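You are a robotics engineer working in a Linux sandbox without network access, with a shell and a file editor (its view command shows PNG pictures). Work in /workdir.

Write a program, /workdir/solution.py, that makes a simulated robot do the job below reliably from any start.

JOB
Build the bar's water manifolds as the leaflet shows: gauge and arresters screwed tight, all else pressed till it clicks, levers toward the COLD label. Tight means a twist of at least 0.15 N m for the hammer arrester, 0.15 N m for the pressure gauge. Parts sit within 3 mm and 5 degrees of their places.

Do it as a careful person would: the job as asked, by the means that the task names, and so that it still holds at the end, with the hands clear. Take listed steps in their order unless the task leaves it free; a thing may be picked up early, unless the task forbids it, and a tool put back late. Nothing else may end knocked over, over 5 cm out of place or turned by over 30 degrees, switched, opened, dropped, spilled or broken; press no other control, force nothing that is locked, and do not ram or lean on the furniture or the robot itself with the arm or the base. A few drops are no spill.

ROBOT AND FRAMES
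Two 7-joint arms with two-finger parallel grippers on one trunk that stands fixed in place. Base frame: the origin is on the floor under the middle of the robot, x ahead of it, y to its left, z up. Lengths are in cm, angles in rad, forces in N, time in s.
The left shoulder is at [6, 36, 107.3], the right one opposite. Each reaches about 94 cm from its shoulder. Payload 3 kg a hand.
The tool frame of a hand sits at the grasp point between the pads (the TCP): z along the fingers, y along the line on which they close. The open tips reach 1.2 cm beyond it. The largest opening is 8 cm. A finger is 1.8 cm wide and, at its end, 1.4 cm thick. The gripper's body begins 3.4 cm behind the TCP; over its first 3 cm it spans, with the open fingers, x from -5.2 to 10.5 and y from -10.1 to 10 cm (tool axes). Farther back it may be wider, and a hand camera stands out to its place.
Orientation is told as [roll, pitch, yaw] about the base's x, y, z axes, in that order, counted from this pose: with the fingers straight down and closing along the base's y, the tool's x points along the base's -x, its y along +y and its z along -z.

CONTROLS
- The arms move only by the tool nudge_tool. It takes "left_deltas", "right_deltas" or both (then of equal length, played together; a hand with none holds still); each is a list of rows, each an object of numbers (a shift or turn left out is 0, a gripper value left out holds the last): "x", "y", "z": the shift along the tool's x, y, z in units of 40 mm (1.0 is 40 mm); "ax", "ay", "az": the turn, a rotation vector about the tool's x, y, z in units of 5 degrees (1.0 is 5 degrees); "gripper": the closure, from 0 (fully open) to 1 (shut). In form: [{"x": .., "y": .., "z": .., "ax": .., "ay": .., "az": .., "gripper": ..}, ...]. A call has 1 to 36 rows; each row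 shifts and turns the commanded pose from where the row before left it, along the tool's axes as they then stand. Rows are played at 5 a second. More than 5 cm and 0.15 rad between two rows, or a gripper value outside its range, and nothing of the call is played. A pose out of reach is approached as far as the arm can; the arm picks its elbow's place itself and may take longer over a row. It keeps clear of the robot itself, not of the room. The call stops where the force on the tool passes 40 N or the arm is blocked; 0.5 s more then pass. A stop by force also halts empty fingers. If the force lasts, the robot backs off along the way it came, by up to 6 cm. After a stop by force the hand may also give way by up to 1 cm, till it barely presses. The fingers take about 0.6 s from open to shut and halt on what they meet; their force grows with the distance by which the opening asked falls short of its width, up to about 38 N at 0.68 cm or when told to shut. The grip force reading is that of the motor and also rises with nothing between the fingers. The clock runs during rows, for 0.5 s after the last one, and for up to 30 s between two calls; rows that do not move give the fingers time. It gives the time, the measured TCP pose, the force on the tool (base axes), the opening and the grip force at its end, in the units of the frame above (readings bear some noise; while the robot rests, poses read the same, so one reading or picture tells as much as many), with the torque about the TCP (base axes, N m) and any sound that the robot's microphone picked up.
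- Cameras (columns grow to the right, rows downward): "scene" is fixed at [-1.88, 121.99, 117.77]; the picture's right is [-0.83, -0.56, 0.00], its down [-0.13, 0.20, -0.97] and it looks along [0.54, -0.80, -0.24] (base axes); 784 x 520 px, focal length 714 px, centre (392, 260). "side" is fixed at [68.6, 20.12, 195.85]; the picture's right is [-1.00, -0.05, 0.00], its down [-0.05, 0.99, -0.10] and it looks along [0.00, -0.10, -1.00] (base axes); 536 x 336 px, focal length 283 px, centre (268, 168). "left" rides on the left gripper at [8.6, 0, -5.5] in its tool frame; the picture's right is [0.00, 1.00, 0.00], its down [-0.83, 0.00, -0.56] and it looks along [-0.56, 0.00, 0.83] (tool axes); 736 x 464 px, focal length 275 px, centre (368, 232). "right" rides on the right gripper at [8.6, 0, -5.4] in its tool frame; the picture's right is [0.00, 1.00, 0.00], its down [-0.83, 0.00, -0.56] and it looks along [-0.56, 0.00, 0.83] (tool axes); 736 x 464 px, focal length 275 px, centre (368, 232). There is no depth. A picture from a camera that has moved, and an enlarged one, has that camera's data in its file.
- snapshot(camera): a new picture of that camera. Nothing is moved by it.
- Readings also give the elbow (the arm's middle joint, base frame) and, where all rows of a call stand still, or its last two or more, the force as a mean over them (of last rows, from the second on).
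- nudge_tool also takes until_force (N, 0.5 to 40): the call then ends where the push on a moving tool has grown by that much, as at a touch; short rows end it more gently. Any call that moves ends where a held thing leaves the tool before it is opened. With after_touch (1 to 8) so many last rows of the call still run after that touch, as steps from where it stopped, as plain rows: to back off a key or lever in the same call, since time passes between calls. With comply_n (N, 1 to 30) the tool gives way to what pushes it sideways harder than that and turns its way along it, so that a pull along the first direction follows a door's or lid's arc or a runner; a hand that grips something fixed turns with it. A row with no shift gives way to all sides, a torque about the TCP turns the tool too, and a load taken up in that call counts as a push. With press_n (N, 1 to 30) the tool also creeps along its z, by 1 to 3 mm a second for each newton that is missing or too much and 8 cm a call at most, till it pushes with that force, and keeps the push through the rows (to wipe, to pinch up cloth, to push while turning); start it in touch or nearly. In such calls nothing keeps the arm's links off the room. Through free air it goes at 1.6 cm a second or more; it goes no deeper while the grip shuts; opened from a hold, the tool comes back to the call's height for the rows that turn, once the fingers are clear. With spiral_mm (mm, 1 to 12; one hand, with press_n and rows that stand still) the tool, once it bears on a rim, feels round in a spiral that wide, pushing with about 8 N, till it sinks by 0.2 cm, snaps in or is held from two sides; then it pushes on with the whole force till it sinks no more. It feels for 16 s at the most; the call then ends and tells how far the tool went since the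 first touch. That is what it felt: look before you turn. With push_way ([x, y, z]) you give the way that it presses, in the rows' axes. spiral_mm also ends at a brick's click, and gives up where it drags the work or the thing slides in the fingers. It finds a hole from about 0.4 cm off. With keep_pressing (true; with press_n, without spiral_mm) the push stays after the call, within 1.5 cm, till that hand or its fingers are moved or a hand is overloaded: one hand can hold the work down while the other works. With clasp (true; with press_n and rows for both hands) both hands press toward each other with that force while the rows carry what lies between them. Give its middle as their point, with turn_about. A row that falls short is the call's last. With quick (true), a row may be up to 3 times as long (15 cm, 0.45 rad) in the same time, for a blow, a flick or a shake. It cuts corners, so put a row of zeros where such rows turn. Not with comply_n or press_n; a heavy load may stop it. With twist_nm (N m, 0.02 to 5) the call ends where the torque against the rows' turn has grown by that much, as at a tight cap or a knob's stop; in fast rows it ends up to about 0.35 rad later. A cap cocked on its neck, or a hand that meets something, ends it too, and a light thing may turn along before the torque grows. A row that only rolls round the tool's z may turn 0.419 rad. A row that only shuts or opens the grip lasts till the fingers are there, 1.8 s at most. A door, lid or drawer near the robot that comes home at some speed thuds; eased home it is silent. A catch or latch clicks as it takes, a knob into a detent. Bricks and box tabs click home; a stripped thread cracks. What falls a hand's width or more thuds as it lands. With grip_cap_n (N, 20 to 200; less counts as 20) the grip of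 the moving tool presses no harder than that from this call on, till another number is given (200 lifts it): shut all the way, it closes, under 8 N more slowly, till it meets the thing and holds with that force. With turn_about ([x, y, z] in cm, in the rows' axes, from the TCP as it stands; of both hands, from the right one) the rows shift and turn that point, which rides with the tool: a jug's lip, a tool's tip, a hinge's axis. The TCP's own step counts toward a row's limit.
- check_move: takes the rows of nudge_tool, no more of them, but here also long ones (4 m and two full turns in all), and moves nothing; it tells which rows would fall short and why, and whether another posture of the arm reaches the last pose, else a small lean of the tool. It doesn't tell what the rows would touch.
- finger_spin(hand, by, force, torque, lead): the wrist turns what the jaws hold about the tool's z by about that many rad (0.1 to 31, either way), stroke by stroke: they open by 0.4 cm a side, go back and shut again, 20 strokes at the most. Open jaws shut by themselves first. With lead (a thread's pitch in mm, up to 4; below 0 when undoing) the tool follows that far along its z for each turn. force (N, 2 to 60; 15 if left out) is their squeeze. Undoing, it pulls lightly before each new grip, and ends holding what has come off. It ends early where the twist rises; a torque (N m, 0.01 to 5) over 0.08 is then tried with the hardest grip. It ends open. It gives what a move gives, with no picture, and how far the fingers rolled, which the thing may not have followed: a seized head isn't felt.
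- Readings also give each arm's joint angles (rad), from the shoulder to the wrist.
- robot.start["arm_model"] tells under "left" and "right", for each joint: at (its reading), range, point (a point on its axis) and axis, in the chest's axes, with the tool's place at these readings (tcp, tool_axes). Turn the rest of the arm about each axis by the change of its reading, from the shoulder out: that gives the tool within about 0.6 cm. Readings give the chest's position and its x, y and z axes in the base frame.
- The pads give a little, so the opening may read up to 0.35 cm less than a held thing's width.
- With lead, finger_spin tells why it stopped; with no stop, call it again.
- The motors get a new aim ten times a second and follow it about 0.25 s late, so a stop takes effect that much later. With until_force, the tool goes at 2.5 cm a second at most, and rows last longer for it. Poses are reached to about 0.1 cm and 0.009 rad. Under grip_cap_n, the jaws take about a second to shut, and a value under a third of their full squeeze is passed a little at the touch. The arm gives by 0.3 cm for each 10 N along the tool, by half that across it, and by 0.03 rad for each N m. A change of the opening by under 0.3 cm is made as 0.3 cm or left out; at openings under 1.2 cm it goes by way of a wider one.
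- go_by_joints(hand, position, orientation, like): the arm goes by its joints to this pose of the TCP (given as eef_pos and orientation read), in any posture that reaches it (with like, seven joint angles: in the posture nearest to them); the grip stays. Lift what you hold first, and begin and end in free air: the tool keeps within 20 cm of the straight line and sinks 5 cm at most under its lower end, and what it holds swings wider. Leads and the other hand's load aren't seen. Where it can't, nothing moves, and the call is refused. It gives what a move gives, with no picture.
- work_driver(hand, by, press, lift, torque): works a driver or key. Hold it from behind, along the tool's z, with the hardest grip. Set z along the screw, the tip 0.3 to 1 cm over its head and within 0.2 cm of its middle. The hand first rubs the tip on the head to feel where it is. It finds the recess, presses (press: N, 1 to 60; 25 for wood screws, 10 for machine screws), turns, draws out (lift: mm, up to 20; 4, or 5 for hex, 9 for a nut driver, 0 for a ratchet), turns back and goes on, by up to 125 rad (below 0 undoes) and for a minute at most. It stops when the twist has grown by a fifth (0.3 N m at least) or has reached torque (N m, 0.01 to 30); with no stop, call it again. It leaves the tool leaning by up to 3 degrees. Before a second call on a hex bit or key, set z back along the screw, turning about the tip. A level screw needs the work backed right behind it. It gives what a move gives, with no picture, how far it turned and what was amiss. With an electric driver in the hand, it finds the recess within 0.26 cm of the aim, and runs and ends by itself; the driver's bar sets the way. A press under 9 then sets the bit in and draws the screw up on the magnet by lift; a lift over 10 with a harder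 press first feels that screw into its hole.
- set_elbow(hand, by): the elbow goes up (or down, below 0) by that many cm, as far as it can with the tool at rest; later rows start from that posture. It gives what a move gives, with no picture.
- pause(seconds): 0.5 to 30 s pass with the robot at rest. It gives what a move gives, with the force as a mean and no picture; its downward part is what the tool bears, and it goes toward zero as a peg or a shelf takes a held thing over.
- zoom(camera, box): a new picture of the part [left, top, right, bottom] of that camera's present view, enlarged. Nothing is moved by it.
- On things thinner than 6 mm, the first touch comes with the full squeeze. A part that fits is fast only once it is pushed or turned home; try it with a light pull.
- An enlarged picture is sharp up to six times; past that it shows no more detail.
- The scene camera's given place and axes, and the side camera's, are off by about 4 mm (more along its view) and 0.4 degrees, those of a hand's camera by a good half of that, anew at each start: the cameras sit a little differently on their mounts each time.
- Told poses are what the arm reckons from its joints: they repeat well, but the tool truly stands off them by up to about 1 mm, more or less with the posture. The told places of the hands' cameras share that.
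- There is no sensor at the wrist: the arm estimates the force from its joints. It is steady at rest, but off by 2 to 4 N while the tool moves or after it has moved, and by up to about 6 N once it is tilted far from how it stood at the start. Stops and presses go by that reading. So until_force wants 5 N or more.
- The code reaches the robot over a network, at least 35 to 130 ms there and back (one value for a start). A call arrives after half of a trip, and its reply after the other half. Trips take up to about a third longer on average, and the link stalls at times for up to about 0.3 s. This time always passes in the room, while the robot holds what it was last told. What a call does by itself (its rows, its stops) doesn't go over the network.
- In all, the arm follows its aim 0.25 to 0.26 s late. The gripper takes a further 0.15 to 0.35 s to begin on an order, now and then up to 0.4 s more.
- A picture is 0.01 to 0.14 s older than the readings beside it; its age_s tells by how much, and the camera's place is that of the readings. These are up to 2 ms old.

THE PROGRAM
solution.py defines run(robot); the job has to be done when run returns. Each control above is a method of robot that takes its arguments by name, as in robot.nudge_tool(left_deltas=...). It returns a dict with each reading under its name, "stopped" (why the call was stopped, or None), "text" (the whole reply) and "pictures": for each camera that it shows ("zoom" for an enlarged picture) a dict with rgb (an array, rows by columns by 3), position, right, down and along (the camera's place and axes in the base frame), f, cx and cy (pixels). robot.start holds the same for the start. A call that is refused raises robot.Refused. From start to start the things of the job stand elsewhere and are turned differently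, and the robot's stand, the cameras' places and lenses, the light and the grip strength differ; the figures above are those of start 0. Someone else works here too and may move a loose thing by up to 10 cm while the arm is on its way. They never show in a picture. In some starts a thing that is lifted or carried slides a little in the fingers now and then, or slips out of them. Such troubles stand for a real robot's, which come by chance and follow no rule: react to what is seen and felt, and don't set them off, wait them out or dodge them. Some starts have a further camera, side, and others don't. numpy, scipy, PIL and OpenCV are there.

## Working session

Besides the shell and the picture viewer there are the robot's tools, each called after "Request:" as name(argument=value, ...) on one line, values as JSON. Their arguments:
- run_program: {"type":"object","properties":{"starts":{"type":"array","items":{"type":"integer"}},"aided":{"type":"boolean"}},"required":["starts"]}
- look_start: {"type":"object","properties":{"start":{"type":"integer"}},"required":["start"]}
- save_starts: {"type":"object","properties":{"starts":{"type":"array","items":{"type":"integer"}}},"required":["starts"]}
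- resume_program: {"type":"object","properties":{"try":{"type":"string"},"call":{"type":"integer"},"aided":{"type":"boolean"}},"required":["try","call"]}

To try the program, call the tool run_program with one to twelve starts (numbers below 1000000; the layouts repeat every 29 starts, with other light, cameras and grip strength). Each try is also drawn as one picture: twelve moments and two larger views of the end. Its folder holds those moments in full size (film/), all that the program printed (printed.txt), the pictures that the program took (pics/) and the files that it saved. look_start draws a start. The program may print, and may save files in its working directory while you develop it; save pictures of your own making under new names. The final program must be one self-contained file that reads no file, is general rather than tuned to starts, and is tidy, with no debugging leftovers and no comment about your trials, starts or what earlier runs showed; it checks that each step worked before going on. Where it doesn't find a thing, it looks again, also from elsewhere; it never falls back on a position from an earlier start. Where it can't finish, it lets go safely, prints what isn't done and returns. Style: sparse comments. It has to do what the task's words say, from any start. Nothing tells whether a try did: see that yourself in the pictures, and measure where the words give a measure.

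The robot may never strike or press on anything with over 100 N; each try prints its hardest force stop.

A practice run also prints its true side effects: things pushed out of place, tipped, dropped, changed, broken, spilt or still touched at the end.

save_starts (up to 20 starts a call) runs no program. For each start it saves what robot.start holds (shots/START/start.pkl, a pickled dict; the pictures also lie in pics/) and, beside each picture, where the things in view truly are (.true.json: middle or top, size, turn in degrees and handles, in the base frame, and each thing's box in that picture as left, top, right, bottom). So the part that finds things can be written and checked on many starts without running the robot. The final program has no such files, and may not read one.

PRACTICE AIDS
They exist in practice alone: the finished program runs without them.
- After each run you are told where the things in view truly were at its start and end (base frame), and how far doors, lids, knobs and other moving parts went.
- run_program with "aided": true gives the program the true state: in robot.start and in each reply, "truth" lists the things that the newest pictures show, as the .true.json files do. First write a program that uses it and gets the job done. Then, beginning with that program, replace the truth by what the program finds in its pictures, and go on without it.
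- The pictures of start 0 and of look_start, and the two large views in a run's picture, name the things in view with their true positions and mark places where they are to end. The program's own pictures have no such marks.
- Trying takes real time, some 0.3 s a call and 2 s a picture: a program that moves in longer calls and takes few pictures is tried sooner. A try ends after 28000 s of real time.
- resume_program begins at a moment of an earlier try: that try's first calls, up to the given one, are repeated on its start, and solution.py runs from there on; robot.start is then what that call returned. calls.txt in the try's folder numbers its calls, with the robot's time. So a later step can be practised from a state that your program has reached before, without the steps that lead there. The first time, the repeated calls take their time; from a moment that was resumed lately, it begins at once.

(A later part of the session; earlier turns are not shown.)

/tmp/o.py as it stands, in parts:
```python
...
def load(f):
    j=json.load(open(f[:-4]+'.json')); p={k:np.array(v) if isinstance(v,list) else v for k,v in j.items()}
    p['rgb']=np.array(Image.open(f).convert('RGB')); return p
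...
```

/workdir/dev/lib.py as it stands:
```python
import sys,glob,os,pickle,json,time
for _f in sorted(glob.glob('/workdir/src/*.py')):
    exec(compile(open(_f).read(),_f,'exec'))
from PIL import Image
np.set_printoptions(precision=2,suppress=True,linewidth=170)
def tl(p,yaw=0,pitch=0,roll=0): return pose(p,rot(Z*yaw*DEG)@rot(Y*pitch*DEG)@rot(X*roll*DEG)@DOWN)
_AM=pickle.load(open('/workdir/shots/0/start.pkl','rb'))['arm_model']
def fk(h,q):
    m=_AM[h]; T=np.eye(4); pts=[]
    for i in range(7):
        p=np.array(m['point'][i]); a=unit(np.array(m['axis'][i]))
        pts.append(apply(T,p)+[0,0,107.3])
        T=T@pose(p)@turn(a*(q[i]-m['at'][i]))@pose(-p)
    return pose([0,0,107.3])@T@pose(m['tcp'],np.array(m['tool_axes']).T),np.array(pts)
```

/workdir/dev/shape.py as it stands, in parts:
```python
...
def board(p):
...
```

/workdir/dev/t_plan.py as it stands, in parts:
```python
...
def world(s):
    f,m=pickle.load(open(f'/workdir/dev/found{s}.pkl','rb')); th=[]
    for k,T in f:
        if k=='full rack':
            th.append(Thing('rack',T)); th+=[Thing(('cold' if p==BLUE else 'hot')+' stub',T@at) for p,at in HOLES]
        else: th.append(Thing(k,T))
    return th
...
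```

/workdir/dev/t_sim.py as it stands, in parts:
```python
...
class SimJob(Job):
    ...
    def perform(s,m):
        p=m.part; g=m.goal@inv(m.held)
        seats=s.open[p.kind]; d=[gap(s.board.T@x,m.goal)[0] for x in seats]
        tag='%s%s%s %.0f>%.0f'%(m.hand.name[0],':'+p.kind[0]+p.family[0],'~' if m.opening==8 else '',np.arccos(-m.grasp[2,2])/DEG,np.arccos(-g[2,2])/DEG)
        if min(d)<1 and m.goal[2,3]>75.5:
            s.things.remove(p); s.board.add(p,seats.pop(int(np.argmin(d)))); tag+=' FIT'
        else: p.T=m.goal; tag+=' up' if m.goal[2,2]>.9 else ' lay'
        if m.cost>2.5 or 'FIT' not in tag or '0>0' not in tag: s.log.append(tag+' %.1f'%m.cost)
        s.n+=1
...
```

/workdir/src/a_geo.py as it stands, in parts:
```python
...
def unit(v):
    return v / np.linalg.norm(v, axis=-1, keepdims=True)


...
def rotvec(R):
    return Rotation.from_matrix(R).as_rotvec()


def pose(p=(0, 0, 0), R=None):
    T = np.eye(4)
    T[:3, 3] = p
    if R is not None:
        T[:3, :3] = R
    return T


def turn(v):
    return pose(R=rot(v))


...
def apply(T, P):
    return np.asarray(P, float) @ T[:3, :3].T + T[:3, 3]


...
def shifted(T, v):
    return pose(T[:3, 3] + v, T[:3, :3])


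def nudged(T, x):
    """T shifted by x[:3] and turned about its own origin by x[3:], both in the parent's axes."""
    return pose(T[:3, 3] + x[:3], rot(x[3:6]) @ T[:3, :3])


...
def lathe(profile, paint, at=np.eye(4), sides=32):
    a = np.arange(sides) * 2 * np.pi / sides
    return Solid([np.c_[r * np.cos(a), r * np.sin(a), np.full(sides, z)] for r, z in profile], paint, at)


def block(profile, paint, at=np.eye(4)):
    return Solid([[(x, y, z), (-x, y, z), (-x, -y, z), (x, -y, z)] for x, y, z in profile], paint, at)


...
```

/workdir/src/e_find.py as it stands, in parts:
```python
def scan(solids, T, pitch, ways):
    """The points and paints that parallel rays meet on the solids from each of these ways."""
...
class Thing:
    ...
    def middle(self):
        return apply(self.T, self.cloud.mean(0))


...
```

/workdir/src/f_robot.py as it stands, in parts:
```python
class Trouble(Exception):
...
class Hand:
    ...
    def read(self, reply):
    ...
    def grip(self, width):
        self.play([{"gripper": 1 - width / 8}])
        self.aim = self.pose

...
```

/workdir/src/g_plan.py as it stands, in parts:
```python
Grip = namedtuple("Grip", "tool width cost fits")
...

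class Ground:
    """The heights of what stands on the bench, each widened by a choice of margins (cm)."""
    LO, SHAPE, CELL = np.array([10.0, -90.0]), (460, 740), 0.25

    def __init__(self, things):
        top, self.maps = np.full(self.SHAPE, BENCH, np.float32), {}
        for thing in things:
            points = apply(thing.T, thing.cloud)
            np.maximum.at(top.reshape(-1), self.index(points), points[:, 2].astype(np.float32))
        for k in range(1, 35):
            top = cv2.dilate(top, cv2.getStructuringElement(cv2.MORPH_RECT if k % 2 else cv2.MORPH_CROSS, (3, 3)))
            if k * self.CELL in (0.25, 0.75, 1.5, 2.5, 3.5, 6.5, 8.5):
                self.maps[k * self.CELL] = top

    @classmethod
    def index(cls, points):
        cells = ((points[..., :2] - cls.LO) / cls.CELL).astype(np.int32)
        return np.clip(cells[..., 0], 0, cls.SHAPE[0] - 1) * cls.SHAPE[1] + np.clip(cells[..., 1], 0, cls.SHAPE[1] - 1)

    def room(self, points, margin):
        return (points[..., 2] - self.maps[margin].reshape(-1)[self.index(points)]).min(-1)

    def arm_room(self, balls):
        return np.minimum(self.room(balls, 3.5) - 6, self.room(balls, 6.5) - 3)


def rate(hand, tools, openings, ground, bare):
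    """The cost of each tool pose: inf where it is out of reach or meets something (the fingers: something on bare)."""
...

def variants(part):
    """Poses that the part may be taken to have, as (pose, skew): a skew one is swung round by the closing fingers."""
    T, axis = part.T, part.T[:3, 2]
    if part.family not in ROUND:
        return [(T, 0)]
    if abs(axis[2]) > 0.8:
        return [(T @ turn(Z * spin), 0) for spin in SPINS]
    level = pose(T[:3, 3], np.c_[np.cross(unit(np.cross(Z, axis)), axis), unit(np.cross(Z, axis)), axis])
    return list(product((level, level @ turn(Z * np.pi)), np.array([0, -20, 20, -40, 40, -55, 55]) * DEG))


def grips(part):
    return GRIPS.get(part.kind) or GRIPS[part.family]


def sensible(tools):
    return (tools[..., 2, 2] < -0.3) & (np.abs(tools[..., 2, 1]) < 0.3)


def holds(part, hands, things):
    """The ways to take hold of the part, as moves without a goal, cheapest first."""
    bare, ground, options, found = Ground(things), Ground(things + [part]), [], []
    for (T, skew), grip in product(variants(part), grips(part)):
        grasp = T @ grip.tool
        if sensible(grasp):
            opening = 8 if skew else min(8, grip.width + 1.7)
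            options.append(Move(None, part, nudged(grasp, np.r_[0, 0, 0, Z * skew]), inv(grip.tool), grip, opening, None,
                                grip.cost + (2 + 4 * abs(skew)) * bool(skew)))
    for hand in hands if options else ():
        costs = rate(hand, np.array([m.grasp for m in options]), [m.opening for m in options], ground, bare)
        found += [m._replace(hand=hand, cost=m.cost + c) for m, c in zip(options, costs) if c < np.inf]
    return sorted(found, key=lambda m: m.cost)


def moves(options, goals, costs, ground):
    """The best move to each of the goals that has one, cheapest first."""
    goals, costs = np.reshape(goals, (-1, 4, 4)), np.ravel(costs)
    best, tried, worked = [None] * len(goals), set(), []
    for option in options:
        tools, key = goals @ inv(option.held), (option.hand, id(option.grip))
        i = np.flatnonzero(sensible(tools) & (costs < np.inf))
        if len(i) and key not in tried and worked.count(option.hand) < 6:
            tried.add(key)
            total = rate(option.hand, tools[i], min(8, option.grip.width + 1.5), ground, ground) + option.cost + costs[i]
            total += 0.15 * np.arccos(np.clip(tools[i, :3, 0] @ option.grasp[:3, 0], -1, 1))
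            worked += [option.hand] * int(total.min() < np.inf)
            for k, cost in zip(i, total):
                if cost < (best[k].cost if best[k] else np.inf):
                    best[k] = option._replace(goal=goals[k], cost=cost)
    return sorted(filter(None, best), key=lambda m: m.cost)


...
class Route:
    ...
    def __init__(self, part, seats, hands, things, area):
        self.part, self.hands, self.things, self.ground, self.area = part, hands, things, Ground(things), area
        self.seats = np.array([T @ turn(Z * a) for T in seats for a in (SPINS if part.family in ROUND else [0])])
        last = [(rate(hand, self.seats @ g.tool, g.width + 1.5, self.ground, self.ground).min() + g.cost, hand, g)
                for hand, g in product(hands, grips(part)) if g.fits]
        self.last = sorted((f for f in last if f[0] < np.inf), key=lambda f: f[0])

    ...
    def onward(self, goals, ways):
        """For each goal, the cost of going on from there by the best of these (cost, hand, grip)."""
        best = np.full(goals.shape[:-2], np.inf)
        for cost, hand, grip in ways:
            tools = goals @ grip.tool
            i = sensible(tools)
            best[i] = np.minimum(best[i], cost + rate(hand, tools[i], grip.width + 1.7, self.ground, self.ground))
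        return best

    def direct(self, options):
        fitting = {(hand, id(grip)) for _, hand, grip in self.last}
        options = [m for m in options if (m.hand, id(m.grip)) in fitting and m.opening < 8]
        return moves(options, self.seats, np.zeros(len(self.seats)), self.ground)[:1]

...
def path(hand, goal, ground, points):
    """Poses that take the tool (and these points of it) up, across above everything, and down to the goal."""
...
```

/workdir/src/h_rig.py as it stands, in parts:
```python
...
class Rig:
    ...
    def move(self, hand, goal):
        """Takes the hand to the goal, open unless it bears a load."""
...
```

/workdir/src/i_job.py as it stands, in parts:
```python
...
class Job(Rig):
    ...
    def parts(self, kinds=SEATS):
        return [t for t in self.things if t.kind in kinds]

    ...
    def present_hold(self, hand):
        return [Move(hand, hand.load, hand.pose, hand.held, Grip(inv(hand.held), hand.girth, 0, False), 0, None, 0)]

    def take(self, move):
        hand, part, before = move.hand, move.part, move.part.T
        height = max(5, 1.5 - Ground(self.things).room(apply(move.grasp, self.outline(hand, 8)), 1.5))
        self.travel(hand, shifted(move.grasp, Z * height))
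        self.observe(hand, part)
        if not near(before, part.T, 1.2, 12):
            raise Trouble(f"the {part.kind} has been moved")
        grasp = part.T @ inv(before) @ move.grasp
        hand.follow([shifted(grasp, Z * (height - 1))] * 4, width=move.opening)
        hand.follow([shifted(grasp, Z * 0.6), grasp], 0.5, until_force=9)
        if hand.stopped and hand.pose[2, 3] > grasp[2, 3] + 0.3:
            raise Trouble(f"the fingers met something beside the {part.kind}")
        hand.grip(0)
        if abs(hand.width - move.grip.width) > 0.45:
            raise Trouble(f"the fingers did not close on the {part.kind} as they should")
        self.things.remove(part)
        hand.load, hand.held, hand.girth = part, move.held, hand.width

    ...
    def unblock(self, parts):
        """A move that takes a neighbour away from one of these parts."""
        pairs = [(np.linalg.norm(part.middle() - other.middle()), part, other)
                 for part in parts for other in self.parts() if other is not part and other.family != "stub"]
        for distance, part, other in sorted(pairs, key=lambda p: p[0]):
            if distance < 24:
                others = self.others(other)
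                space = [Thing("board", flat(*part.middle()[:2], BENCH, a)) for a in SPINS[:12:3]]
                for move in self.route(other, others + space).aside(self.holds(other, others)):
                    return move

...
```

```bash
cd /workdir && cat > dev/top.py <<'EOF'
COL=np.array([(200,170,120),(190,100,50),(220,190,40),(230,30,30),(40,60,230),(30,30,30),(240,240,240),(120,120,120)],np.uint8)
def topview(th,title='',sc=4.2,extra=()):
    im=np.full((int(75*sc),int(140*sc),3),150,np.uint8)
    def px(P): return np.c_[(70-P[:,1])*sc,(112-P[:,0])*sc].astype(np.int32)
    for sd in (1,-1):
        for r in (80,87): cv2.circle(im,tuple(px(np.array([[6,36*sd]]))[0].tolist()),int(r*sc),(120,120,120),1)
    S=[(apply(t.T,s.v),s.paint) for t in th for s in t.solids]
    for v,p in sorted(S,key=lambda x:x[0][:,2].max()):
        if p!=HIDDEN: cv2.fillConvexPoly(im,cv2.convexHull(px(v)),COL[p].tolist())
    for P in extra:
        for u in px(P): cv2.circle(im,tuple(u.tolist()),1,(0,255,0),-1)
    cv2.putText(im,title,(5,20),0,.7,(0,0,0),2); return im
def sheet(ims,cols=3,out='/tmp/a.png'):
    while len(ims)%cols: ims.append(ims[0]*0)
    Image.fromarray(np.vstack([np.hstack(ims[i:i+cols]) for i in range(0,len(ims),cols)])).save(out)
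EOF
cat > /tmp/t3.py <<'EOF'
exec(open('/workdir/dev/t_plan.py').read().split("if __name__")[0]); exec(open('/workdir/dev/top.py').read())
sheet([topview(world(s),str(s)) for s in (3,9,12,14,16,18,20,21,22)])
EOF
python /tmp/t3.py
```

```text
(no output)
```

View /tmp/a.png

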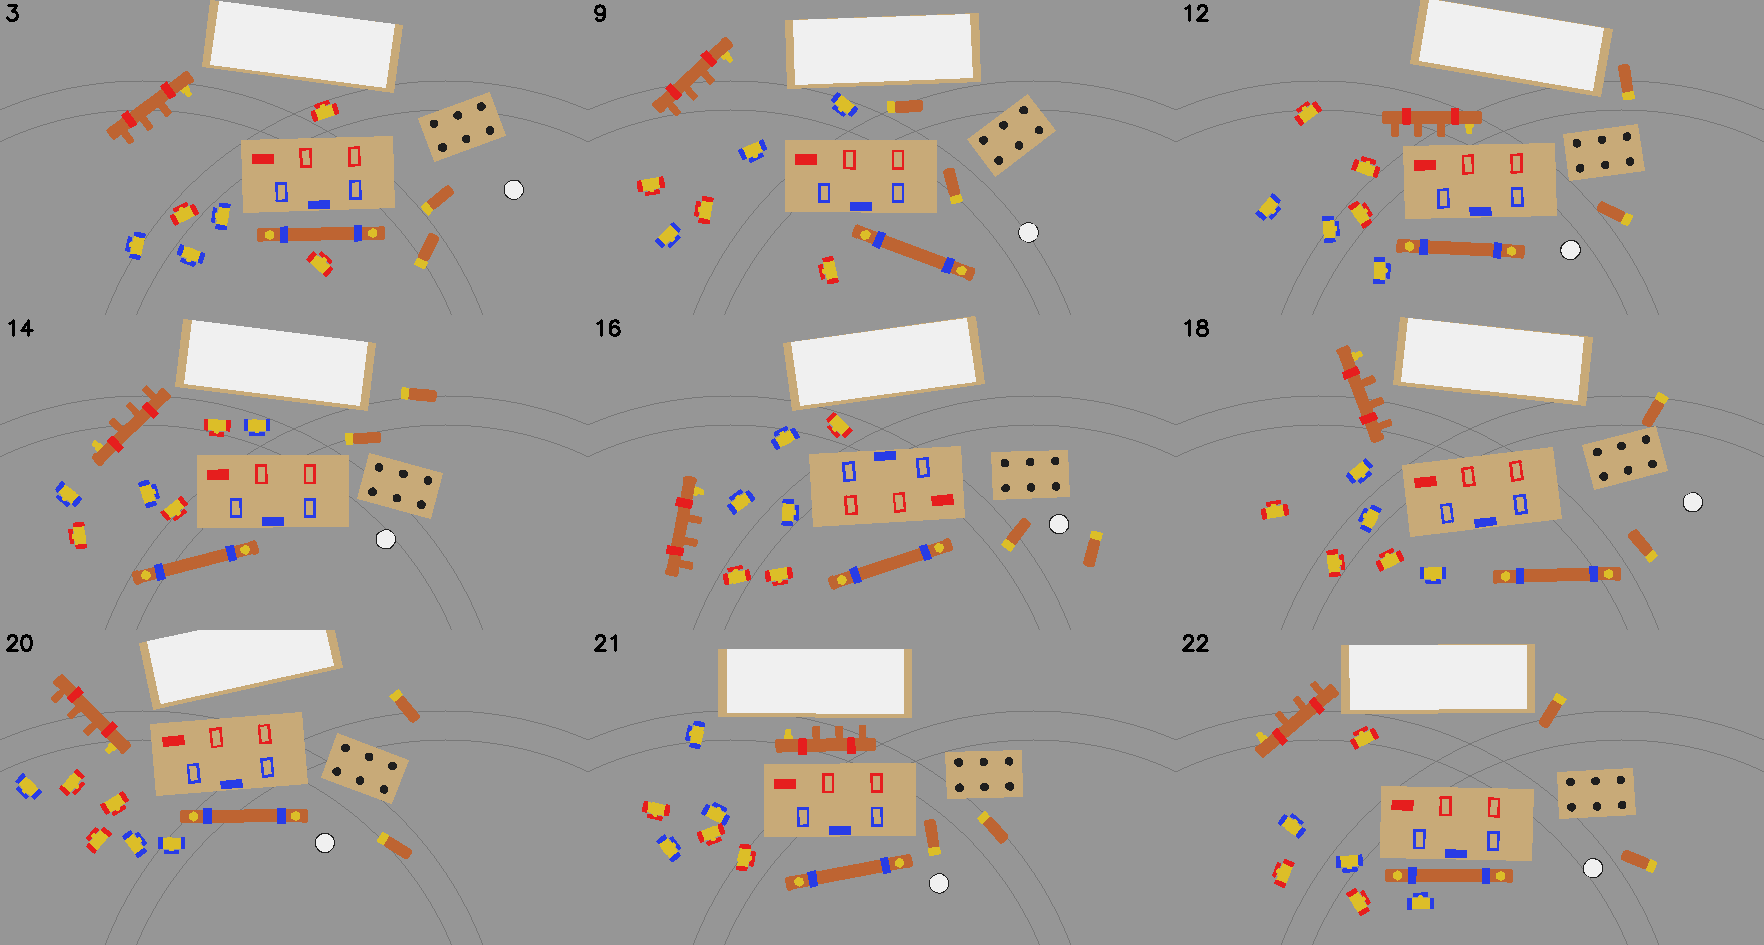

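```bash
cd /workdir && python - <<'EOF'
s=open('src/g_plan.py').read()
head=s[:s.index("class Ground:")]
s=s[s.index("class Ground:"):]
head='''Grip = namedtuple("Grip", "tool width cost fits skew", defaults=(False, 0))
Move = namedtuple("Move", "hand part grasp held grip goal cost")
LEANS = (0, 12, 24, 36, 42, 48, 54, 60, 66, 72, 90, 105, 120, 132)
SPINS = np.arange(24) * 15 * DEG
DOWNWARD = pose(R=DOWN)
EXTRA_MOVE = 1.0


def hull_points(solids, pitch):
    points = np.vstack([scan(solids, np.eye(4), pitch, [X, -X, Y, -Y, Z])[0]] + [s.v for s in solids])
    return points[np.unique(np.round(points / pitch * 1.5), axis=0, return_index=True)[1]]


FINGER = hull_points([box((-0.9, 0, -0.7), (0.9, 1.45, 1.2), HIDDEN), box((-1.1, 0.4, -3.4), (1.1, 2.6, -2.4), HIDDEN),
                      box((-1, 0.3, -2.4), (1, 2.0, -1.3), HIDDEN)], 0.7)
BODY = hull_points([block([(3, 10.2, -11), (2.6, 10.2, -6), (1.9, 10.2, -3.4)], HIDDEN),
                    box((-5.25, -1.6, -8.1), (-3.1, 1.6, -4.4), HIDDEN), box((-2, -11, -16), (2, 11, -11), HIDDEN),
                    lathe([(4.6, -17), (4.6, -11)], HIDDEN, sides=12), box((3, -0.8, -10), (8, 0.8, -7), HIDDEN),
                    block([(0.95, 1.3, -1.35), (0.95, 1.3, 1.35)], HIDDEN, pose((9.35, 0, -6.63)) @ turn(Y * 56 * DEG))],
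                   1.3)


def finger_points(openings):
    one = FINGER + np.reshape(openings, (-1, 1, 1)) / 2 * Y
    return np.concatenate([one, one * (1, -1, 1)], 1)


def opening(grip):
    return min(8, grip.width / np.cos(grip.skew) + 1.8 * abs(np.tan(grip.skew)) + 1.5)


def grasps(at, spins, leans, height, lying):
    """Tool poses on a round handle along z; lying is how high its axis is when it lies on the bench."""
    for spin, lean, side in product(spins, [a * DEG for a in leans], (1, -1)):
        if lean or side > 0:
            c, s = np.cos(lean), np.sin(lean)
            ahead = max(1.2 * c + 0.9 * s, 1.0)
            off = max(0, 1.2 * s + 0.9 * abs(c) + 0.22 - lying) * (lean > 20 * DEG)
            yield at @ turn(Z * spin) @ pose((side * off, 0, height(ahead))) @ turn(Y * side * lean) @ DOWNWARD, lean


def pinch(rest, handle, yaw, roll, pitch, width, skew=0):
    """The tool as low over a handle of a lying part as the bench allows."""
    R = rot(Z * yaw) @ rot(X * roll) @ rot(Y * pitch) @ DOWN
    up, handle = rot(Z * yaw) @ rot(X * roll) @ Z, apply(rest, handle)
    low = apply(pose(handle, R), finger_points([opening(Grip(None, width, 0, skew=skew))])[0])[:, 2].min()
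    return inv(rest) @ pose(handle + up * (0.2 - low) / up[2], R)


def valve_grips():
    for end in np.eye(4), turn(Y * np.pi):
        for spin in -14 * DEG, 14 * DEG:
            for G, _ in grasps(end, (spin, spin + np.pi), LEANS[2:], lambda ahead: 1.85 + ahead, 1.25):
                if G[1, 2] > 0:
                    yield Grip(G, 2.45, 0.3)
        for spin, back in product(np.arange(-2, 3) * 15 * DEG, (0, 1)):
            for G, lean in grasps(end, [spin + np.pi * (back - 0.5)], LEANS[:4], lambda _: 2.35, 9):
                yield Grip(G, 2.45, spin ** 2 + lean, not lean and not back and end[2, 2] > 0)
    for rest, side, pitch in product(RESTS["valve"][1:], (1, -1), range(-50, 51, 10)):
        yield Grip(pinch(rest, (0, 0, 0), side * np.pi / 2, 0, pitch * DEG, 6.1), 6.1, 0.6)


def manifold_grips(kind, middle, clamps):
    for x in OUTLETS:
        cost, close = ((x - middle) / 4) ** 2, abs(x - middle) < 3.5
        for G, lean in grasps(pose(X * x), (np.pi / 2, -np.pi / 2), LEANS, lambda ahead: 4.15 + ahead, 1.8):
            for farther in 0, 0.4, 0.8:
                points = apply(shifted(G, Z * farther), np.vstack([finger_points([1.8, 3.1]).reshape(-1, 3), BODY]))
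                if not any((points @ s.n.T < s.d + 0.08).all(1).any() for s in SOLIDS[kind]):
                    yield Grip(shifted(G, Z * farther), 1.57, cost + farther, close and lean < 0.5)
                    break
        for G, lean in grasps(pose(X * x), [s for s in SPINS[::2] if abs(np.cos(s)) > 0.1], LEANS[:3], lambda _: 5.4, 9):
            yield Grip(G, 1.57, cost + 0.4, close and lean < 0.5)
    for x, width in [(x, 3.85) for x in clamps] + [(x, 2.84) for x in (-2.75, 2.75) if x not in clamps]:
        at = pose((x, 0, 2.15 if width < 3 else 1.92)) @ ALONG_X @ turn(Z * np.pi / 2)
        for G, _ in grasps(at, (0, np.pi), range(54, 127, 12), lambda _: 0, 1.8):
            yield Grip(G, width, ((x - middle) / 5) ** 2 + 0.3)


def round_grips(width, lying, top, lower, most):
    for G, lean in grasps(np.eye(4), [0], LEANS, lambda _: top, lying):
        yield Grip(G, width, 0, lean <= most)
    for height, diameter in lower:
        for G, _ in grasps(np.eye(4), [0], LEANS[5:], lambda _: height, lying):
            yield Grip(G, diameter, 0.3)


@lru_cache
def far_grips(family):
    """Less sure grips that reach farther: with the hand rolled, or skew, so that the closing fingers swing the part."""
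    heights, width, rests = {"arrester": ((0.8, 2, 3.3, 4.6, 6, 7.2), 2.52, RESTS["arrester"][1:]),
                             "valve": ((-2.9, 2.9), 2.45, RESTS["valve"][1:])}.get(family, ((), 0, ()))
    found = []
    for rest, z, pitch in product(rests, heights, np.arange(-60, 61, 10) * DEG):
        for roll, skew in [(0, 0), (8, 0), (15, 0)] + [(0, 20), (8, 20), (0, 35), (0, 50)] * (family != "valve"):
            overhang = (1.8 + width * np.sin(skew * DEG)) / np.cos(skew * DEG) / 2 - 0.3
            for r, s in set(product((roll * DEG, -roll * DEG), (skew * DEG, -skew * DEG))):
                if not skew or overhang < z < 8.2 - overhang:
                    found += [Grip(pinch(rest, Z * z, yaw, r, pitch, width, s), width, 1 + roll / 6 + skew / 12, skew=s)
                              for yaw in (0, np.pi)]
    return found


GRIPS = {"cold manifold": list(manifold_grips("cold manifold", 0, (-8.8, 8.8))),
         "hot manifold": list(manifold_grips("hot manifold", 3.3, (-2.75, 8.8))),
         "valve": list(valve_grips()), "stub": list(round_grips(1.82, 0.82, 7.6, [(4.2, 1.56), (1.6, 1.56)], 0.25)),
         "arrester": list(round_grips(2.52, 1.28, 6.6, [(4.6, 2.52), (2.8, 2.52)], 0)),
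         "gauge": list(round_grips(4.5, 2.3, 2.9, [], 0))}
GRIPS["board"] = [g._replace(tool=SEATS[row + " manifold"][0] @ g.tool) for row in ROWS
                  for g in GRIPS["cold manifold"] if g.fits]


'''
old=s[s.index("def variants("):s.index("def grips(")]
new='''def variants(part):
    """The poses that a part may be taken to have; a lying round part is turned as in its rest first."""
    T, axis = part.T, part.T[:3, 2]
    if part.family not in ROUND:
        return [T]
    if abs(axis[2]) > 0.8:
        return [T @ turn(Z * spin) for spin in SPINS]
    level = pose(T[:3, 3], np.c_[np.cross(unit(np.cross(Z, axis)), axis), unit(np.cross(Z, axis)), axis])
    return [level, level @ turn(Z * np.pi)]


'''
s=s.replace(old,new)
old=s[s.index("def holds("):s.index("def moves(")]
new='''def holds(part, hands, things):
    """The ways to take hold of the part, as moves without a goal, cheapest first."""
    bare, ground, found = Ground(things), Ground(things + [part]), []
    for poses, some in (variants(part), grips(part)), (variants(part)[:1], far_grips(part.family)):
        options = [Move(None, part, nudged(T @ g.tool, np.r_[0, 0, 0, Z * g.skew]), inv(g.tool), g, None, g.cost)
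                   for T, g in product(poses, some) if sensible(T @ g.tool)]
        for hand in hands if options else ():
            costs = rate(hand, np.array([m.grasp for m in options]), [opening(m.grip) for m in options], ground, bare)
            found += [m._replace(hand=hand, cost=m.cost + c) for m, c in zip(options, costs) if c < np.inf]
        if any(m.cost < 2.5 for m in found) or abs(part.T[2, 2]) > 0.8:
            break
    return sorted(found, key=lambda m: m.cost)


'''
s=s.replace(old,new)
s=s.replace("min(8, option.grip.width + 1.5), ground","option.grip.width + 1.5, ground").replace("grip.width + 1.7, self.ground","opening(grip), self.ground").replace("g.width + 1.5, self.ground","opening(g), self.ground")
s=s.replace(" in fitting and m.opening < 8]"," in fitting]")
open('src/g_plan.py','w').write(head+s)
s=open('src/i_job.py').read()
s=s.replace("Grip(inv(hand.held), hand.girth, 0, False), 0, None, 0)","Grip(inv(hand.held), hand.girth, 0), None, 0)").replace("width=move.opening","width=opening(move.grip)")
s=s.replace("""for other in self.parts() if other is not part and other.family != "stub"]""","""for other in self.parts() if other is not part]""")
open('src/i_job.py','w').write(s)
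s=open('dev/t_sim.py').read()
s=s.replace("'~' if m.opening==8 else ''","('~%.0f'%(m.grip.skew/DEG) if m.grip.skew else '')+('=' if m.grip.width>6 else '')+('/' if abs(m.grasp[2,1])>.1 and m.grasp[2,3]<77.5 else '')")
open('dev/t_sim.py','w').write(s)
EOF
(python dev/t_sim.py 3 9 12 14 0 > /tmp/s1.txt 2>&1 &); python dev/t_sim.py 16 18 20 21 22 > /tmp/s2.txt 2>&1; sleep 25; cat /tmp/s1.txt /tmp/s2.txt | uniq -c | cut -c1-600
```

```text
      1 3 moves 28 17s DONE | r:hv= 30>30 lay 11.6, l:hm 36>54 up 6.9, r:aa 48>42 up 3.6, r:aa 30>60 up 4.7, l:cv 42>48 up 3.6, l:cv 42>48 up 4.0, l:hv 42>48 up 3.7, l:hv 36>54 up 4.2, l:hv 24>66 up 6.8, l:cv 0>0 lay 5.0, l:cv 42>48 up 3.8, r:cs 12>12 FIT 0.1, r:hs 12>12 FIT 0.3
      1 9 moves 43 45s {'arrester': 1, 'cold valve': 3, 'cold stub': 3, 'hot valve': 3, 'hot stub': 3} | l:cv= 40>40 lay 12.8, l:hm 48>42 up 5.5, l:hm 12>12 FIT 0.4, DRAG [-8. -2.], r:aa~-50 30>60 up 13.3, r:cs 0>0 up 2.7, r:hs 0>0 up 2.5, r:hs 0>0 up 2.5, r:cs 12>12 up 2.9, r:cs 24>24 up 2.4, r:cs 0>0 up 2.6, r:cs 0>0 up 2.6, r:cs 0>0 up 2.6, r:cs 0>0 up 2.6, r:cs 0>0 up 2.6, r:cs 0>0 up 2.6, r:cs 0>0 up 2.6, r:cs 0>0 up 2.6, r:cs 0>0 up 2.6, r:cs 0>0 up 2.6, r:cs 0>0 up 2.6, r:cs 0>0 up 2.6, r:cs 0>0 up 2.6, r:cs 0>0 up 2.6, r:cs 0>0 up 2.6, r:cs 0>0 up 2.6, r:cs 0>0 up 2.6, r:cs 0>0 up 2.6,
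      1 12 moves 30 21s DONE | l:hm 18>72 up 7.4, r:aa 0>0 lay 6.1, r:aa 48>42 up 4.2, r:aa 20>20 lay 9.6, l:aa 48>42 up 3.5, l:hv 36>54 up 4.7, r:cv 48>42 up 3.9, l:cv 42>48 up 4.1, l:cv 18>72 up 5.5, l:hv 0>0 lay 7.3, l:hv 18>72 up 6.0, l:hv 18>18 lay 12.5, l:hv 18>72 up 7.4, r:hs 12>12 FIT 0.2
     13 no way to go on with arrester or gauge
      1 14 moves 15 22s {'arrester': 1, 'cold valve': 3, 'cold stub': 3, 'hot valve': 3, 'hot stub': 3} | r:aa/ 13>13 lay 7.8, l:cv= 30>30 lay 9.3, l:hv= 20>20 lay 7.1, l:hm 15>15 lay 9.8, r:hm 30>60 up 5.3, l:hm 12>12 FIT 0.8, l:hv= 0>0 lay 8.0, DRAG [-12.   2.], r:aa 15>15 lay 13.0, l:aa 24>66 up 4.9, r:cs 0>0 up 1.6, r:hs 0>0 up 1.9, r:hs 0>0 up 2.1
      1 16 moves 30 22s DONE | l:hv/ 18>18 lay 10.2, r:cm 12>12 FIT 0.5, l:hm 42>48 up 4.5, DRAG [-6.  0.], r:aa 18>72 up 4.9, r:aa 0>0 lay 4.8, l:aa 42>48 up 3.3, l:hv 36>54 up 3.9, l:cv 36>54 up 3.5, l:hv 18>72 up 5.4, l:hv 36>54 up 3.9, l:cv= 0>0 lay 5.9, l:cv 30>60 up 4.3, l:cv 0>0 lay 9.2, l:cv 24>66 up 7.8, r:cs 12>12 FIT 0.1
      1 18 moves 30 18s DONE | l:hm 24>24 lay 10.8, l:hm 30>60 up 5.7, l:hm 12>12 FIT 1.0, DRAG [-2. -2.], r:aa 42>48 up 2.6, r:hs 0>0 up 1.6, r:aa 24>24 lay 6.6, r:aa 36>54 up 3.2, r:hv 42>48 up 3.9, l:hv 42>48 up 3.7, l:cv 36>54 up 3.5, l:cv 42>48 up 3.9, l:cv 18>72 up 6.0, l:hv 18>18 lay 6.2, l:hv 42>48 up 3.9
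      1 20 moves 30 23s DONE | r:aa/ 50>40 up 10.9, l:hm 48>42 up 8.1, l:hm 24>24 FIT 1.6, l:cv 18>72 up 6.2, DRAG [-18.   0.], l:gg 12>12 up 2.6, DRAG [ 0. -2.], r:aa 30>60 up 4.4, l:hv 30>60 up 4.1, l:hv 18>72 up 5.3, l:hv 0>0 lay 5.3, l:hv 36>54 up 3.9, l:cv 0>0 lay 5.9, l:cv 30>60 up 4.5, l:cv 0>0 lay 7.4, l:cv 18>72 up 5.9, r:cs 12>12 FIT 0.1, r:hs 12>12 FIT 0.1, r:cs 12>12 FIT 0.1, r:hs 12>12 FIT 0.1, r:hs 12>12 FIT 2.5
     13 no way to go on with cold manifold or hot manifold
      1 21 moves 1 7s {'arrester': 2, 'gauge': 1, 'cold valve': 3, 'cold stub': 3, 'hot manifold': 1, 'hot valve': 3, 'hot stub': 3} | 
      1 22 moves 29 16s DONE | r:aa 50>40 up 10.3, l:hm 24>24 lay 9.9, l:hm 36>54 up 4.7, DRAG [-4.  0.], r:aa 30>60 up 6.1, l:cv 42>48 up 3.2, r:hv 42>48 up 4.5, l:hv 30>60 up 4.8, l:cv 36>54 up 4.2, l:cv= 0>0 lay 8.1, l:cv 24>66 up 6.0, l:hv 18>18 lay 9.1, l:hv 18>72 up 7.2
```

```bash
cd /workdir && cat > dev/suffix.py <<'EOF'


import os, pickle, time, traceback
np.set_printoptions(precision=2, suppress=True, linewidth=200)
_log = open('log.txt', 'w', buffering=1)
_S = {'n': 0, 'clock': 0, 'truth': None, 'pics': 0}
_print = print
def L(*a): _print('%4d %6.1f' % (_S['n'], _S['clock']), *a, file=_log)
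def print(*a):
    L('!!', *a); _S['prints'] = _S.get('prints', 0) + 1
    if _S['prints'] < 14 or 'Not fit' in str(a): _print('%d:' % _S['n'], *a)
def _eul(T): return Rotation.from_matrix(T[:3, :3]).as_euler('xyz', degrees=True)
class _Proxy:
    def __init__(s, r): s._r = r; s.start = r.start; s.Refused = r.Refused
    def __getattr__(s, name):
        def f(**k):
            r = getattr(s._r, name)(**k); _S['n'] += 1; _S['clock'] = r.get('clock', _S['clock'])
            if 'truth' in r: _S['truth'] = r['truth']
            if name == 'snapshot': _S['pics'] += 1; L('    pic', _S['pics'], k['camera']); return r
            h = k.get('hand') or ('left' if 'left_deltas' in k else 'right')
            o = {a: (np.round(b, 2).tolist() if a == 'push_way' else b) for a, b in k.items() if 'deltas' not in a and a != 'hand'}
            rows = k.get(h + '_deltas', [])
            L('     ', name[:6], h[0], len(rows), o or '', r[h + '_eef_pos'], 'F', r[h + '_force'], 'w', r[h + '_width'],
              'q', np.array(r[h + '_joint angles']) if len(rows) > 8 else '', 'HEARD ' + str(r['heard']) if 'heard' in r else '',
              {a: r[a] for a in r if a.startswith(('fingers', 'strokes', 'the '))} or '', 'STOP ' + r['stopped'][:150] if r['stopped'] else '')
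            return r
        return f
def _wrap(cls, name, before=None, after=None):
    old = getattr(cls, name)
    def f(self, *a, **k):
        c = before(self, *a, **k) if before else None
        r = old(self, *a, **k)
        if after: after(self, r, c, *a, **k)
        return r
    setattr(cls, name, f)
def _lean(T): return np.arccos(np.clip(-T[2, 2], -1, 1)) / DEG
def _state(self, step):
    done = {k: [i for i, s in enumerate(SEATS[k]) if not any(s is o for o in v)] for k, v in self.open.items()}
    pickle.dump(dict(things=[(t.kind, t.T, t in self.lost) for t in self.things], done=done, area=np.packbits(self.area),
                     hands=[(h.mount, h.camera, h.shoulder) for h in self.hands]), open('state_%d.pkl' % _S['n'], 'wb'))
    L('ADVANCE', step[0], 'cpu %.0f' % time.process_time())
_wrap(Job, 'advance', _state)
_wrap(Job, 'perform', lambda s, m: L('MOVE', m.hand.name, m.part.kind, m.part.middle(), '->', m.goal[:3, 3], 'lean %.0f>%.0f skew %.0f cost %.1f' % (
    _lean(m.grasp), _lean(m.goal @ inv(m.held)), m.grip.skew / DEG, m.cost)))
_wrap(Job, 'drag', lambda s, v: L('DRAG', v))
_wrap(Job, 'lower', None, lambda s, r, c, *a: L('   lower: height %.2f' % r))
_wrap(Job, 'enter', None, lambda s, r, c, h, g: L('   entered: height %.2f' % s.height(h, r), 'off', (h.pose @ h.held)[:2, 3] - r[:2, 3]))
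_wrap(Job, 'press', None, lambda s, r, c, h, g: L('   pressed', r, 'height %.2f' % s.height(h, g)))
_wrap(Job, 'screw', None, lambda s, r, c, h, g: L('   screwed height %.2f' % s.height(h, g)))
_settle = settle
def settle(*a, **k):
    r = _settle(*a, **k); _S.setdefault('scores', []).append(round(float(r[1]), 2)); return r
def _b(s, *a): _S['scores'] = []
def _lb(s, t, *a): _b(s); return t.T
_wrap(Rig, 'locate', _lb, lambda s, r, c, t, *a: L('   locate', t.kind, _S['scores'], 'LOST' if t in s.lost else '', t.middle(), 'moved', t.T[:3, 3] - c[:3, 3], '%.1f' % (gap(c, t.T)[1] / DEG)))
def _mb(s, h, v): _b(s); return h.held
def _ma(s, r, c, h, v):
    D = h.held @ inv(c); L('   in hand', _S['scores'], D[:3, 3], rotvec(D[:3, :3]) / DEG)
_wrap(Rig, 'measure', _mb, _ma)
_wrap(Rig, 'find', _b, lambda s, r, c, k, *a: L('   find', k, _S['scores'], [t.middle().round(1).tolist() for t in s.things if t.kind == k]))
def _sa(s, r, c):
    pickle.dump(([(t.kind, t.T) for t in s.things], [h.mount for h in s.hands]), open('found.pkl', 'wb'))
    L('mounts', [(h.mount[:3, 3], rotvec(h.mount[:3, :3]) / DEG) for h in s.hands])
    if os.path.exists('/workdir/dev/survey_only'): raise Trouble('survey only')
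_wrap(Rig, 'survey', None, _sa)
_run = run
def run(robot):
    t0 = time.time(); p = _Proxy(robot)
    if 'arm_model' not in robot.start or robot.start.get('clock', 0) > 1:
        f = open('/workdir/dev/resume.txt').read().strip(); st = pickle.load(open(f, 'rb')); _S['n'] = int(f.split('_')[-1][:-4])
        s0 = pickle.load(open('/workdir/shots/0/start.pkl', 'rb'))
        p.start = {**s0, **robot.start, 'pictures': s0['pictures']}
        def survey(self):
            for h, (m, c, sh) in zip(self.hands, st['hands']): h.mount, h.camera, h.shoulder = m, c, sh
            self.things = [Thing(k, T) for k, T, _ in st['things']]
            self.lost = {t for t, x in zip(self.things, st['things']) if x[2]}
            self.leaflet, self.board, self.rack = (next(t for t in self.things if t.kind == k) for k in ('leaflet', 'board', 'rack'))
            self.area = np.unpackbits(st['area'])[:Ground.SHAPE[0] * Ground.SHAPE[1]].reshape(Ground.SHAPE) > 0
            for k, idx in st['done'].items():
                for i in idx: self.board.add(Thing(k), SEATS[k][i])
                self.open[k] = [s for i, s in enumerate(SEATS[k]) if i not in idx]
        Job.survey = survey
    try: _run(p)
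    except Exception: L(traceback.format_exc()); _print(traceback.format_exc()[-600:])
    _print('calls', _S['n'], 'clock %.0f real %.0f cpu %.0f' % (_S['clock'], time.time() - t0, time.process_time()))
EOF
cat > dev/build.sh <<'EOF'
#!/bin/bash
cd /workdir
python - "$1" <<'PY'
import glob,sys
s='\n\n'.join(open(f).read() for f in sorted(glob.glob('src/*.py')))
if sys.argv[1]!='final': s+=open('dev/suffix.py').read()
open('solution.py','w').write(s); compile(s,'solution.py','exec')
print(len(s.split('\n')),'lines')
PY
EOF
chmod +x dev/build.sh; dev/build.sh; time python -c "exec(open('/workdir/dev/lib.py').read())"
```

```text
1587 lines
real	0m0.690s
user	0m0.807s
sys	0m0.049s
```

Request:
run_program(starts=[1,2,10,15], aided=false)

```text
start 1: the program ran to its end; ended at 107 s after 49 calls; force stops 0; side effects: wm cold is still touched; picture: runs/021_start1/film.png
truly, at the start (base frame, cm): manifold board middle [68.2, 12.7, 75.3], turned -92.0 degrees; hot manifold middle [82.4, 44.5, 75.8], turned -3.0 degrees; hot valve middle [66.0, 46.0, 75.1], turned -22.0 degrees; pipe stub middle [84.6, -13.8, 79.0], turned -98.0 degrees; hot valve middle [47.2, 12.9, 75.1], turned 110.0 degrees; pipe stub middle [77.9, -18.9, 79.0], turned -98.0 degrees; hot valve middle [74.4, 58.0, 75.1], turned -9.0 degrees; pipe stub middle [83.0, -25.7, 79.0], turned -98.0 degrees; hammer arrester middle [68.8, -12.8, 75.3], turned 135.0 degrees; cold manifold middle [54.7, 13.6, 77.3], turned -91.0 degrees; cold valve middle [54.8, 35.7, 75.1], turned -19.0 degrees; pipe stub middle [78.7, -13.0, 79.0], turned -98.0 degrees; cold valve middle [83.0, 30.2, 75.1], turned -50.0 degrees; pipe stub middle [83.8, -19.7, 79.0], turned -98.0 degrees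; cold valve middle [61.7, 56.6, 75.1], turned 0.0 degrees; pipe stub middle [77.1, -24.9, 79.0], turned -98.0 degrees
truly, at the end (base frame, cm): manifold board middle [68.2, 12.7, 75.3], turned -92.0 degrees; hot manifold middle [82.4, 44.5, 75.8], turned -3.0 degrees; hot valve middle [66.0, 46.0, 75.1], turned -22.0 degrees; pipe stub middle [84.6, -13.8, 79.0], turned -98.0 degrees; hot valve middle [47.2, 12.9, 75.1], turned 111.0 degrees; pipe stub middle [77.9, -18.9, 79.0], turned -98.0 degrees; hot valve middle [74.4, 58.0, 75.1], turned -9.0 degrees; pipe stub middle [83.0, -25.7, 79.0], turned -98.0 degrees; hammer arrester middle [68.8, -12.8, 75.3], turned 135.0 degrees; cold manifold middle [64.1, 12.9, 81.0], turned 88.0 degrees; cold valve middle [54.8, 35.7, 75.1], turned -19.0 degrees; pipe stub middle [78.7, -13.0, 79.0], turned -98.0 degrees; cold valve middle [83.0, 30.2, 75.1], turned -50.0 degrees; pipe stub middle [83.8, -19.7, 79.0], turned -98.0 degrees; cold valve middle [61.7, 56.6, 75.1], turned 0.0 degrees; pipe stub middle [77.1, -24.9, 79.0], turned -98.0 degrees
~~~~~~~~~~~~^^^^^^
  File "solution.py", line 1533, in f
    r = old(self, *a, **k)
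  File "solution.py", line 1384, in perform
    self.deliver(move)
    ~~~~~~~~~~~~^^^^^^
  File "solution.py", line 1375, in deliver
    self.fit(move.hand, move.goal)
    ~~~~~~~~^^^^^^^^^^^^^^^^^^^^^^
  File "solution.py", line 1367, in fit
    raise Trouble(f"the {part.kind} did not click" + wrong_way * "; it has to go the other way round")
                                                     ~~~~~~~~~~^~~~~~~~~~~~~~~~~~~~~~~~~~~~~~~~~~~~~~
TypeError: can't multiply sequence by non-int of type 'numpy.bool'

calls 49 clock 107 real 89 cpu 16

start 2: the program ran to its end; ended at 497 s after 182 calls; force stops 0; side effects: none; picture: runs/021_start2/film.png
truly, at the start (base frame, cm): manifold board middle [67.7, -6.0, 75.3], turned -85.0 degrees; hot manifold middle [78.3, 35.0, 75.8], turned -129.0 degrees; hot valve middle [62.0, 19.1, 75.1], turned 62.0 degrees; pipe stub middle [72.1, -34.1, 79.0], turned -85.0 degrees; hot valve middle [84.3, 1.3, 75.1], turned -130.0 degrees; pipe stub middle [66.7, -40.7, 79.0], turned -85.0 degrees; hot valve middle [48.0, 19.7, 75.1], turned -168.0 degrees; pipe stub middle [73.2, -46.1, 79.0], turned -85.0 degrees; hammer arrester middle [50.1, -25.7, 75.3], turned -29.0 degrees; cold manifold middle [49.4, -5.4, 77.3], turned -92.0 degrees; cold valve middle [72.7, 19.8, 75.1], turned -90.0 degrees; pipe stub middle [66.1, -34.7, 79.0], turned -85.0 degrees; cold valve middle [52.9, 29.5, 75.1], turned -32.0 degrees; pipe stub middle [72.7, -40.1, 79.0], turned -85.0 degrees; cold valve middle [56.7, 37.7, 75.1], turned -76.0 degrees; pipe stub middle [67.3, -46.6, 79.0], turned -85.0 degrees
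truly, at the end (base frame, cm): manifold board middle [67.7, -5.9, 75.3], turned -85.0 degrees; hot manifold middle [72.0, -8.8, 79.1], turned -85.0 degrees; hot valve middle [62.0, 19.1, 75.1], turned 62.0 degrees; pipe stub middle [72.1, -34.1, 79.0], turned -85.0 degrees; hot valve middle [64.1, 27.7, 77.0], turned 27.0 degrees; pipe stub middle [66.7, -40.7, 79.0], turned -85.0 degrees; hot valve middle [48.0, 19.7, 75.1], turned -168.0 degrees; pipe stub middle [73.2, -46.1, 79.0], turned -85.0 degrees; hammer arrester middle [83.1, -22.4, 75.3], turned -65.0 degrees; cold manifold middle [63.7, -6.3, 79.1], turned -85.0 degrees; cold valve middle [72.7, 19.8, 75.1], turned -90.0 degrees; pipe stub middle [66.1, -34.7, 79.0], turned -85.0 degrees; cold valve middle [52.9, 29.5, 75.1], turned -32.0 degrees; pipe stub middle [72.7, -40.1, 79.0], turned -85.0 degrees; cold valve middle [56.7, 37.7, 75.1], turned -76.0 degrees; pipe stub middle [67.3, -46.6, 79.0], turned -85.0 degrees
100: the gauge does not come to rest above its place
102: the gauge can't go there as things now stand
106: the fingers met something beside the arrester
126: the gauge can't go there as things now stand
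160: the arrester can't go there as things now stand
162: the arrester does not sit in the fingers as it should
164: the arrester does not sit in the fingers as it should
166: the arrester does not sit in the fingers as it should
170: the fingers met something beside the arrester
172: the arrester does not sit in the fingers as it should
174: the arrester does not sit in the fingers as it should
176: the arrester does not sit in the fingers as it should
178: the arrester does not sit in the fingers as it should
182: Not fitted: 2 x arrester, 3 x cold valve, 3 x cold stub, 3 x hot valve, 3 x hot stub
calls 182 clock 497 real 387 cpu 53

start 10: the program ran to its end; ended at 114 s after 49 calls; force stops 0; side effects: wm cold is still touched; picture: runs/021_start10/film.png
truly, at the start (base frame, cm): manifold board middle [72.6, 5.1, 75.3], turned 85.0 degrees; hot manifold middle [79.9, 38.1, 75.8], turned 111.0 degrees; hot valve middle [48.4, 23.8, 75.1], turned 78.0 degrees; pipe stub middle [79.6, -24.8, 79.0], turned -87.0 degrees; hot valve middle [63.4, 35.3, 75.1], turned 51.0 degrees; pipe stub middle [73.9, -31.1, 79.0], turned -87.0 degrees; hot valve middle [47.2, 37.6, 75.1], turned 91.0 degrees; pipe stub middle [80.2, -36.8, 79.0], turned -87.0 degrees; hammer arrester middle [47.5, -22.3, 75.3], turned 19.0 degrees; cold manifold middle [55.7, 0.5, 77.3], turned -81.0 degrees; cold valve middle [56.1, 24.2, 75.1], turned -139.0 degrees; pipe stub middle [73.6, -25.1, 79.0], turned -87.0 degrees; cold valve middle [60.0, 52.0, 75.1], turned -115.0 degrees; pipe stub middle [79.9, -30.8, 79.0], turned -87.0 degrees; cold valve middle [50.9, 44.5, 75.1], turned 26.0 degrees; pipe stub middle [74.2, -37.1, 79.0], turned -87.0 degrees
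truly, at the end (base frame, cm): manifold board middle [72.5, 5.1, 75.3], turned 85.0 degrees; hot manifold middle [79.9, 38.1, 75.8], turned 111.0 degrees; hot valve middle [48.4, 23.8, 75.1], turned 78.0 degrees; pipe stub middle [79.6, -24.8, 79.0], turned -87.0 degrees; hot valve middle [63.4, 35.3, 75.1], turned 51.0 degrees; pipe stub middle [73.9, -31.1, 79.0], turned -87.0 degrees; hot valve middle [47.2, 37.6, 75.1], turned 91.0 degrees; pipe stub middle [80.2, -36.8, 79.0], turned -87.0 degrees; hammer arrester middle [47.5, -22.3, 75.3], turned 19.0 degrees; cold manifold middle [76.5, 4.8, 80.9], turned -95.0 degrees; cold valve middle [56.1, 24.2, 75.1], turned -139.0 degrees; pipe stub middle [73.6, -25.1, 79.0], turned -87.0 degrees; cold valve middle [60.0, 52.0, 75.1], turned -115.0 degrees; pipe stub middle [79.9, -30.8, 79.0], turned -87.0 degrees; cold valve middle [50.9, 44.5, 75.1], turned 26.0 degrees; pipe stub middle [74.2, -37.1, 79.0], turned -87.0 degrees
~~~~~~~~~~~~^^^^^^
  File "solution.py", line 1533, in f
    r = old(self, *a, **k)
  File "solution.py", line 1384, in perform
    self.deliver(move)
    ~~~~~~~~~~~~^^^^^^
  File "solution.py", line 1375, in deliver
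    self.fit(move.hand, move.goal)
    ~~~~~~~~^^^^^^^^^^^^^^^^^^^^^^
  File "solution.py", line 1367, in fit
    raise Trouble(f"the {part.kind} did not click" + wrong_way * "; it has to go the other way round")
                                                     ~~~~~~~~~~^~~~~~~~~~~~~~~~~~~~~~~~~~~~~~~~~~~~~~
TypeError: can't multiply sequence by non-int of type 'numpy.bool'

calls 49 clock 114 real 89 cpu 15

start 15: the program ran to its end; ended at 118 s after 50 calls; force stops 0; side effects: wm cold is still touched; picture: runs/021_start15/film.png
truly, at the start (base frame, cm): manifold board middle [73.5, 2.6, 75.3], turned -80.0 degrees; hot manifold middle [91.9, 36.5, 75.8], turned -1.0 degrees; hot valve middle [46.3, 9.4, 75.1], turned 75.0 degrees; pipe stub middle [77.8, -24.5, 79.0], turned -60.0 degrees; hot valve middle [64.6, 31.2, 75.1], turned 29.0 degrees; pipe stub middle [75.6, -32.7, 79.0], turned -60.0 degrees; hot valve middle [57.2, 36.0, 75.1], turned -14.0 degrees; pipe stub middle [83.8, -34.9, 79.0], turned -60.0 degrees; hammer arrester middle [48.8, -11.4, 75.3], turned -147.0 degrees; cold manifold middle [55.6, 9.9, 77.3], turned -82.0 degrees; cold valve middle [51.6, 51.5, 75.1], turned 61.0 degrees; pipe stub middle [72.6, -27.5, 79.0], turned -60.0 degrees; cold valve middle [84.6, 27.9, 75.1], turned 158.0 degrees; pipe stub middle [80.8, -29.7, 79.0], turned -60.0 degrees; cold valve middle [61.2, 49.0, 75.1], turned -158.0 degrees; pipe stub middle [78.6, -37.9, 79.0], turned -60.0 degrees
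truly, at the end (base frame, cm): manifold board middle [73.5, 2.6, 75.3], turned -80.0 degrees; hot manifold middle [91.9, 36.5, 75.8], turned -1.0 degrees; hot valve middle [46.3, 9.4, 75.1], turned 76.0 degrees; pipe stub middle [77.8, -24.5, 79.0], turned -60.0 degrees; hot valve middle [64.6, 31.2, 75.1], turned 29.0 degrees; pipe stub middle [75.6, -32.7, 79.0], turned -60.0 degrees; hot valve middle [57.2, 36.0, 75.1], turned -14.0 degrees; pipe stub middle [83.8, -34.9, 79.0], turned -60.0 degrees; hammer arrester middle [48.8, -11.4, 75.3], turned -147.0 degrees; cold manifold middle [69.6, 1.9, 80.9], turned 100.0 degrees; cold valve middle [51.6, 51.5, 75.1], turned 61.0 degrees; pipe stub middle [72.6, -27.5, 79.0], turned -60.0 degrees; cold valve middle [84.6, 27.9, 75.1], turned 158.0 degrees; pipe stub middle [80.8, -29.7, 79.0], turned -60.0 degrees; cold valve middle [61.2, 49.0, 75.1], turned -158.0 degrees; pipe stub middle [78.6, -37.9, 79.0], turned -60.0 degrees
~~~~~~~~~~~~^^^^^^
  File "solution.py", line 1533, in f
    r = old(self, *a, **k)
  File "solution.py", line 1384, in perform
    self.deliver(move)
    ~~~~~~~~~~~~^^^^^^
  File "solution.py", line 1375, in deliver
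    self.fit(move.hand, move.goal)
    ~~~~~~~~^^^^^^^^^^^^^^^^^^^^^^
  File "solution.py", line 1367, in fit
    raise Trouble(f"the {part.kind} did not click" + wrong_way * "; it has to go the other way round")
                                                     ~~~~~~~~~~^~~~~~~~~~~~~~~~~~~~~~~~~~~~~~~~~~~~~~
TypeError: can't multiply sequence by non-int of type 'numpy.bool'

calls 50 clock 118 real 89 cpu 15
```

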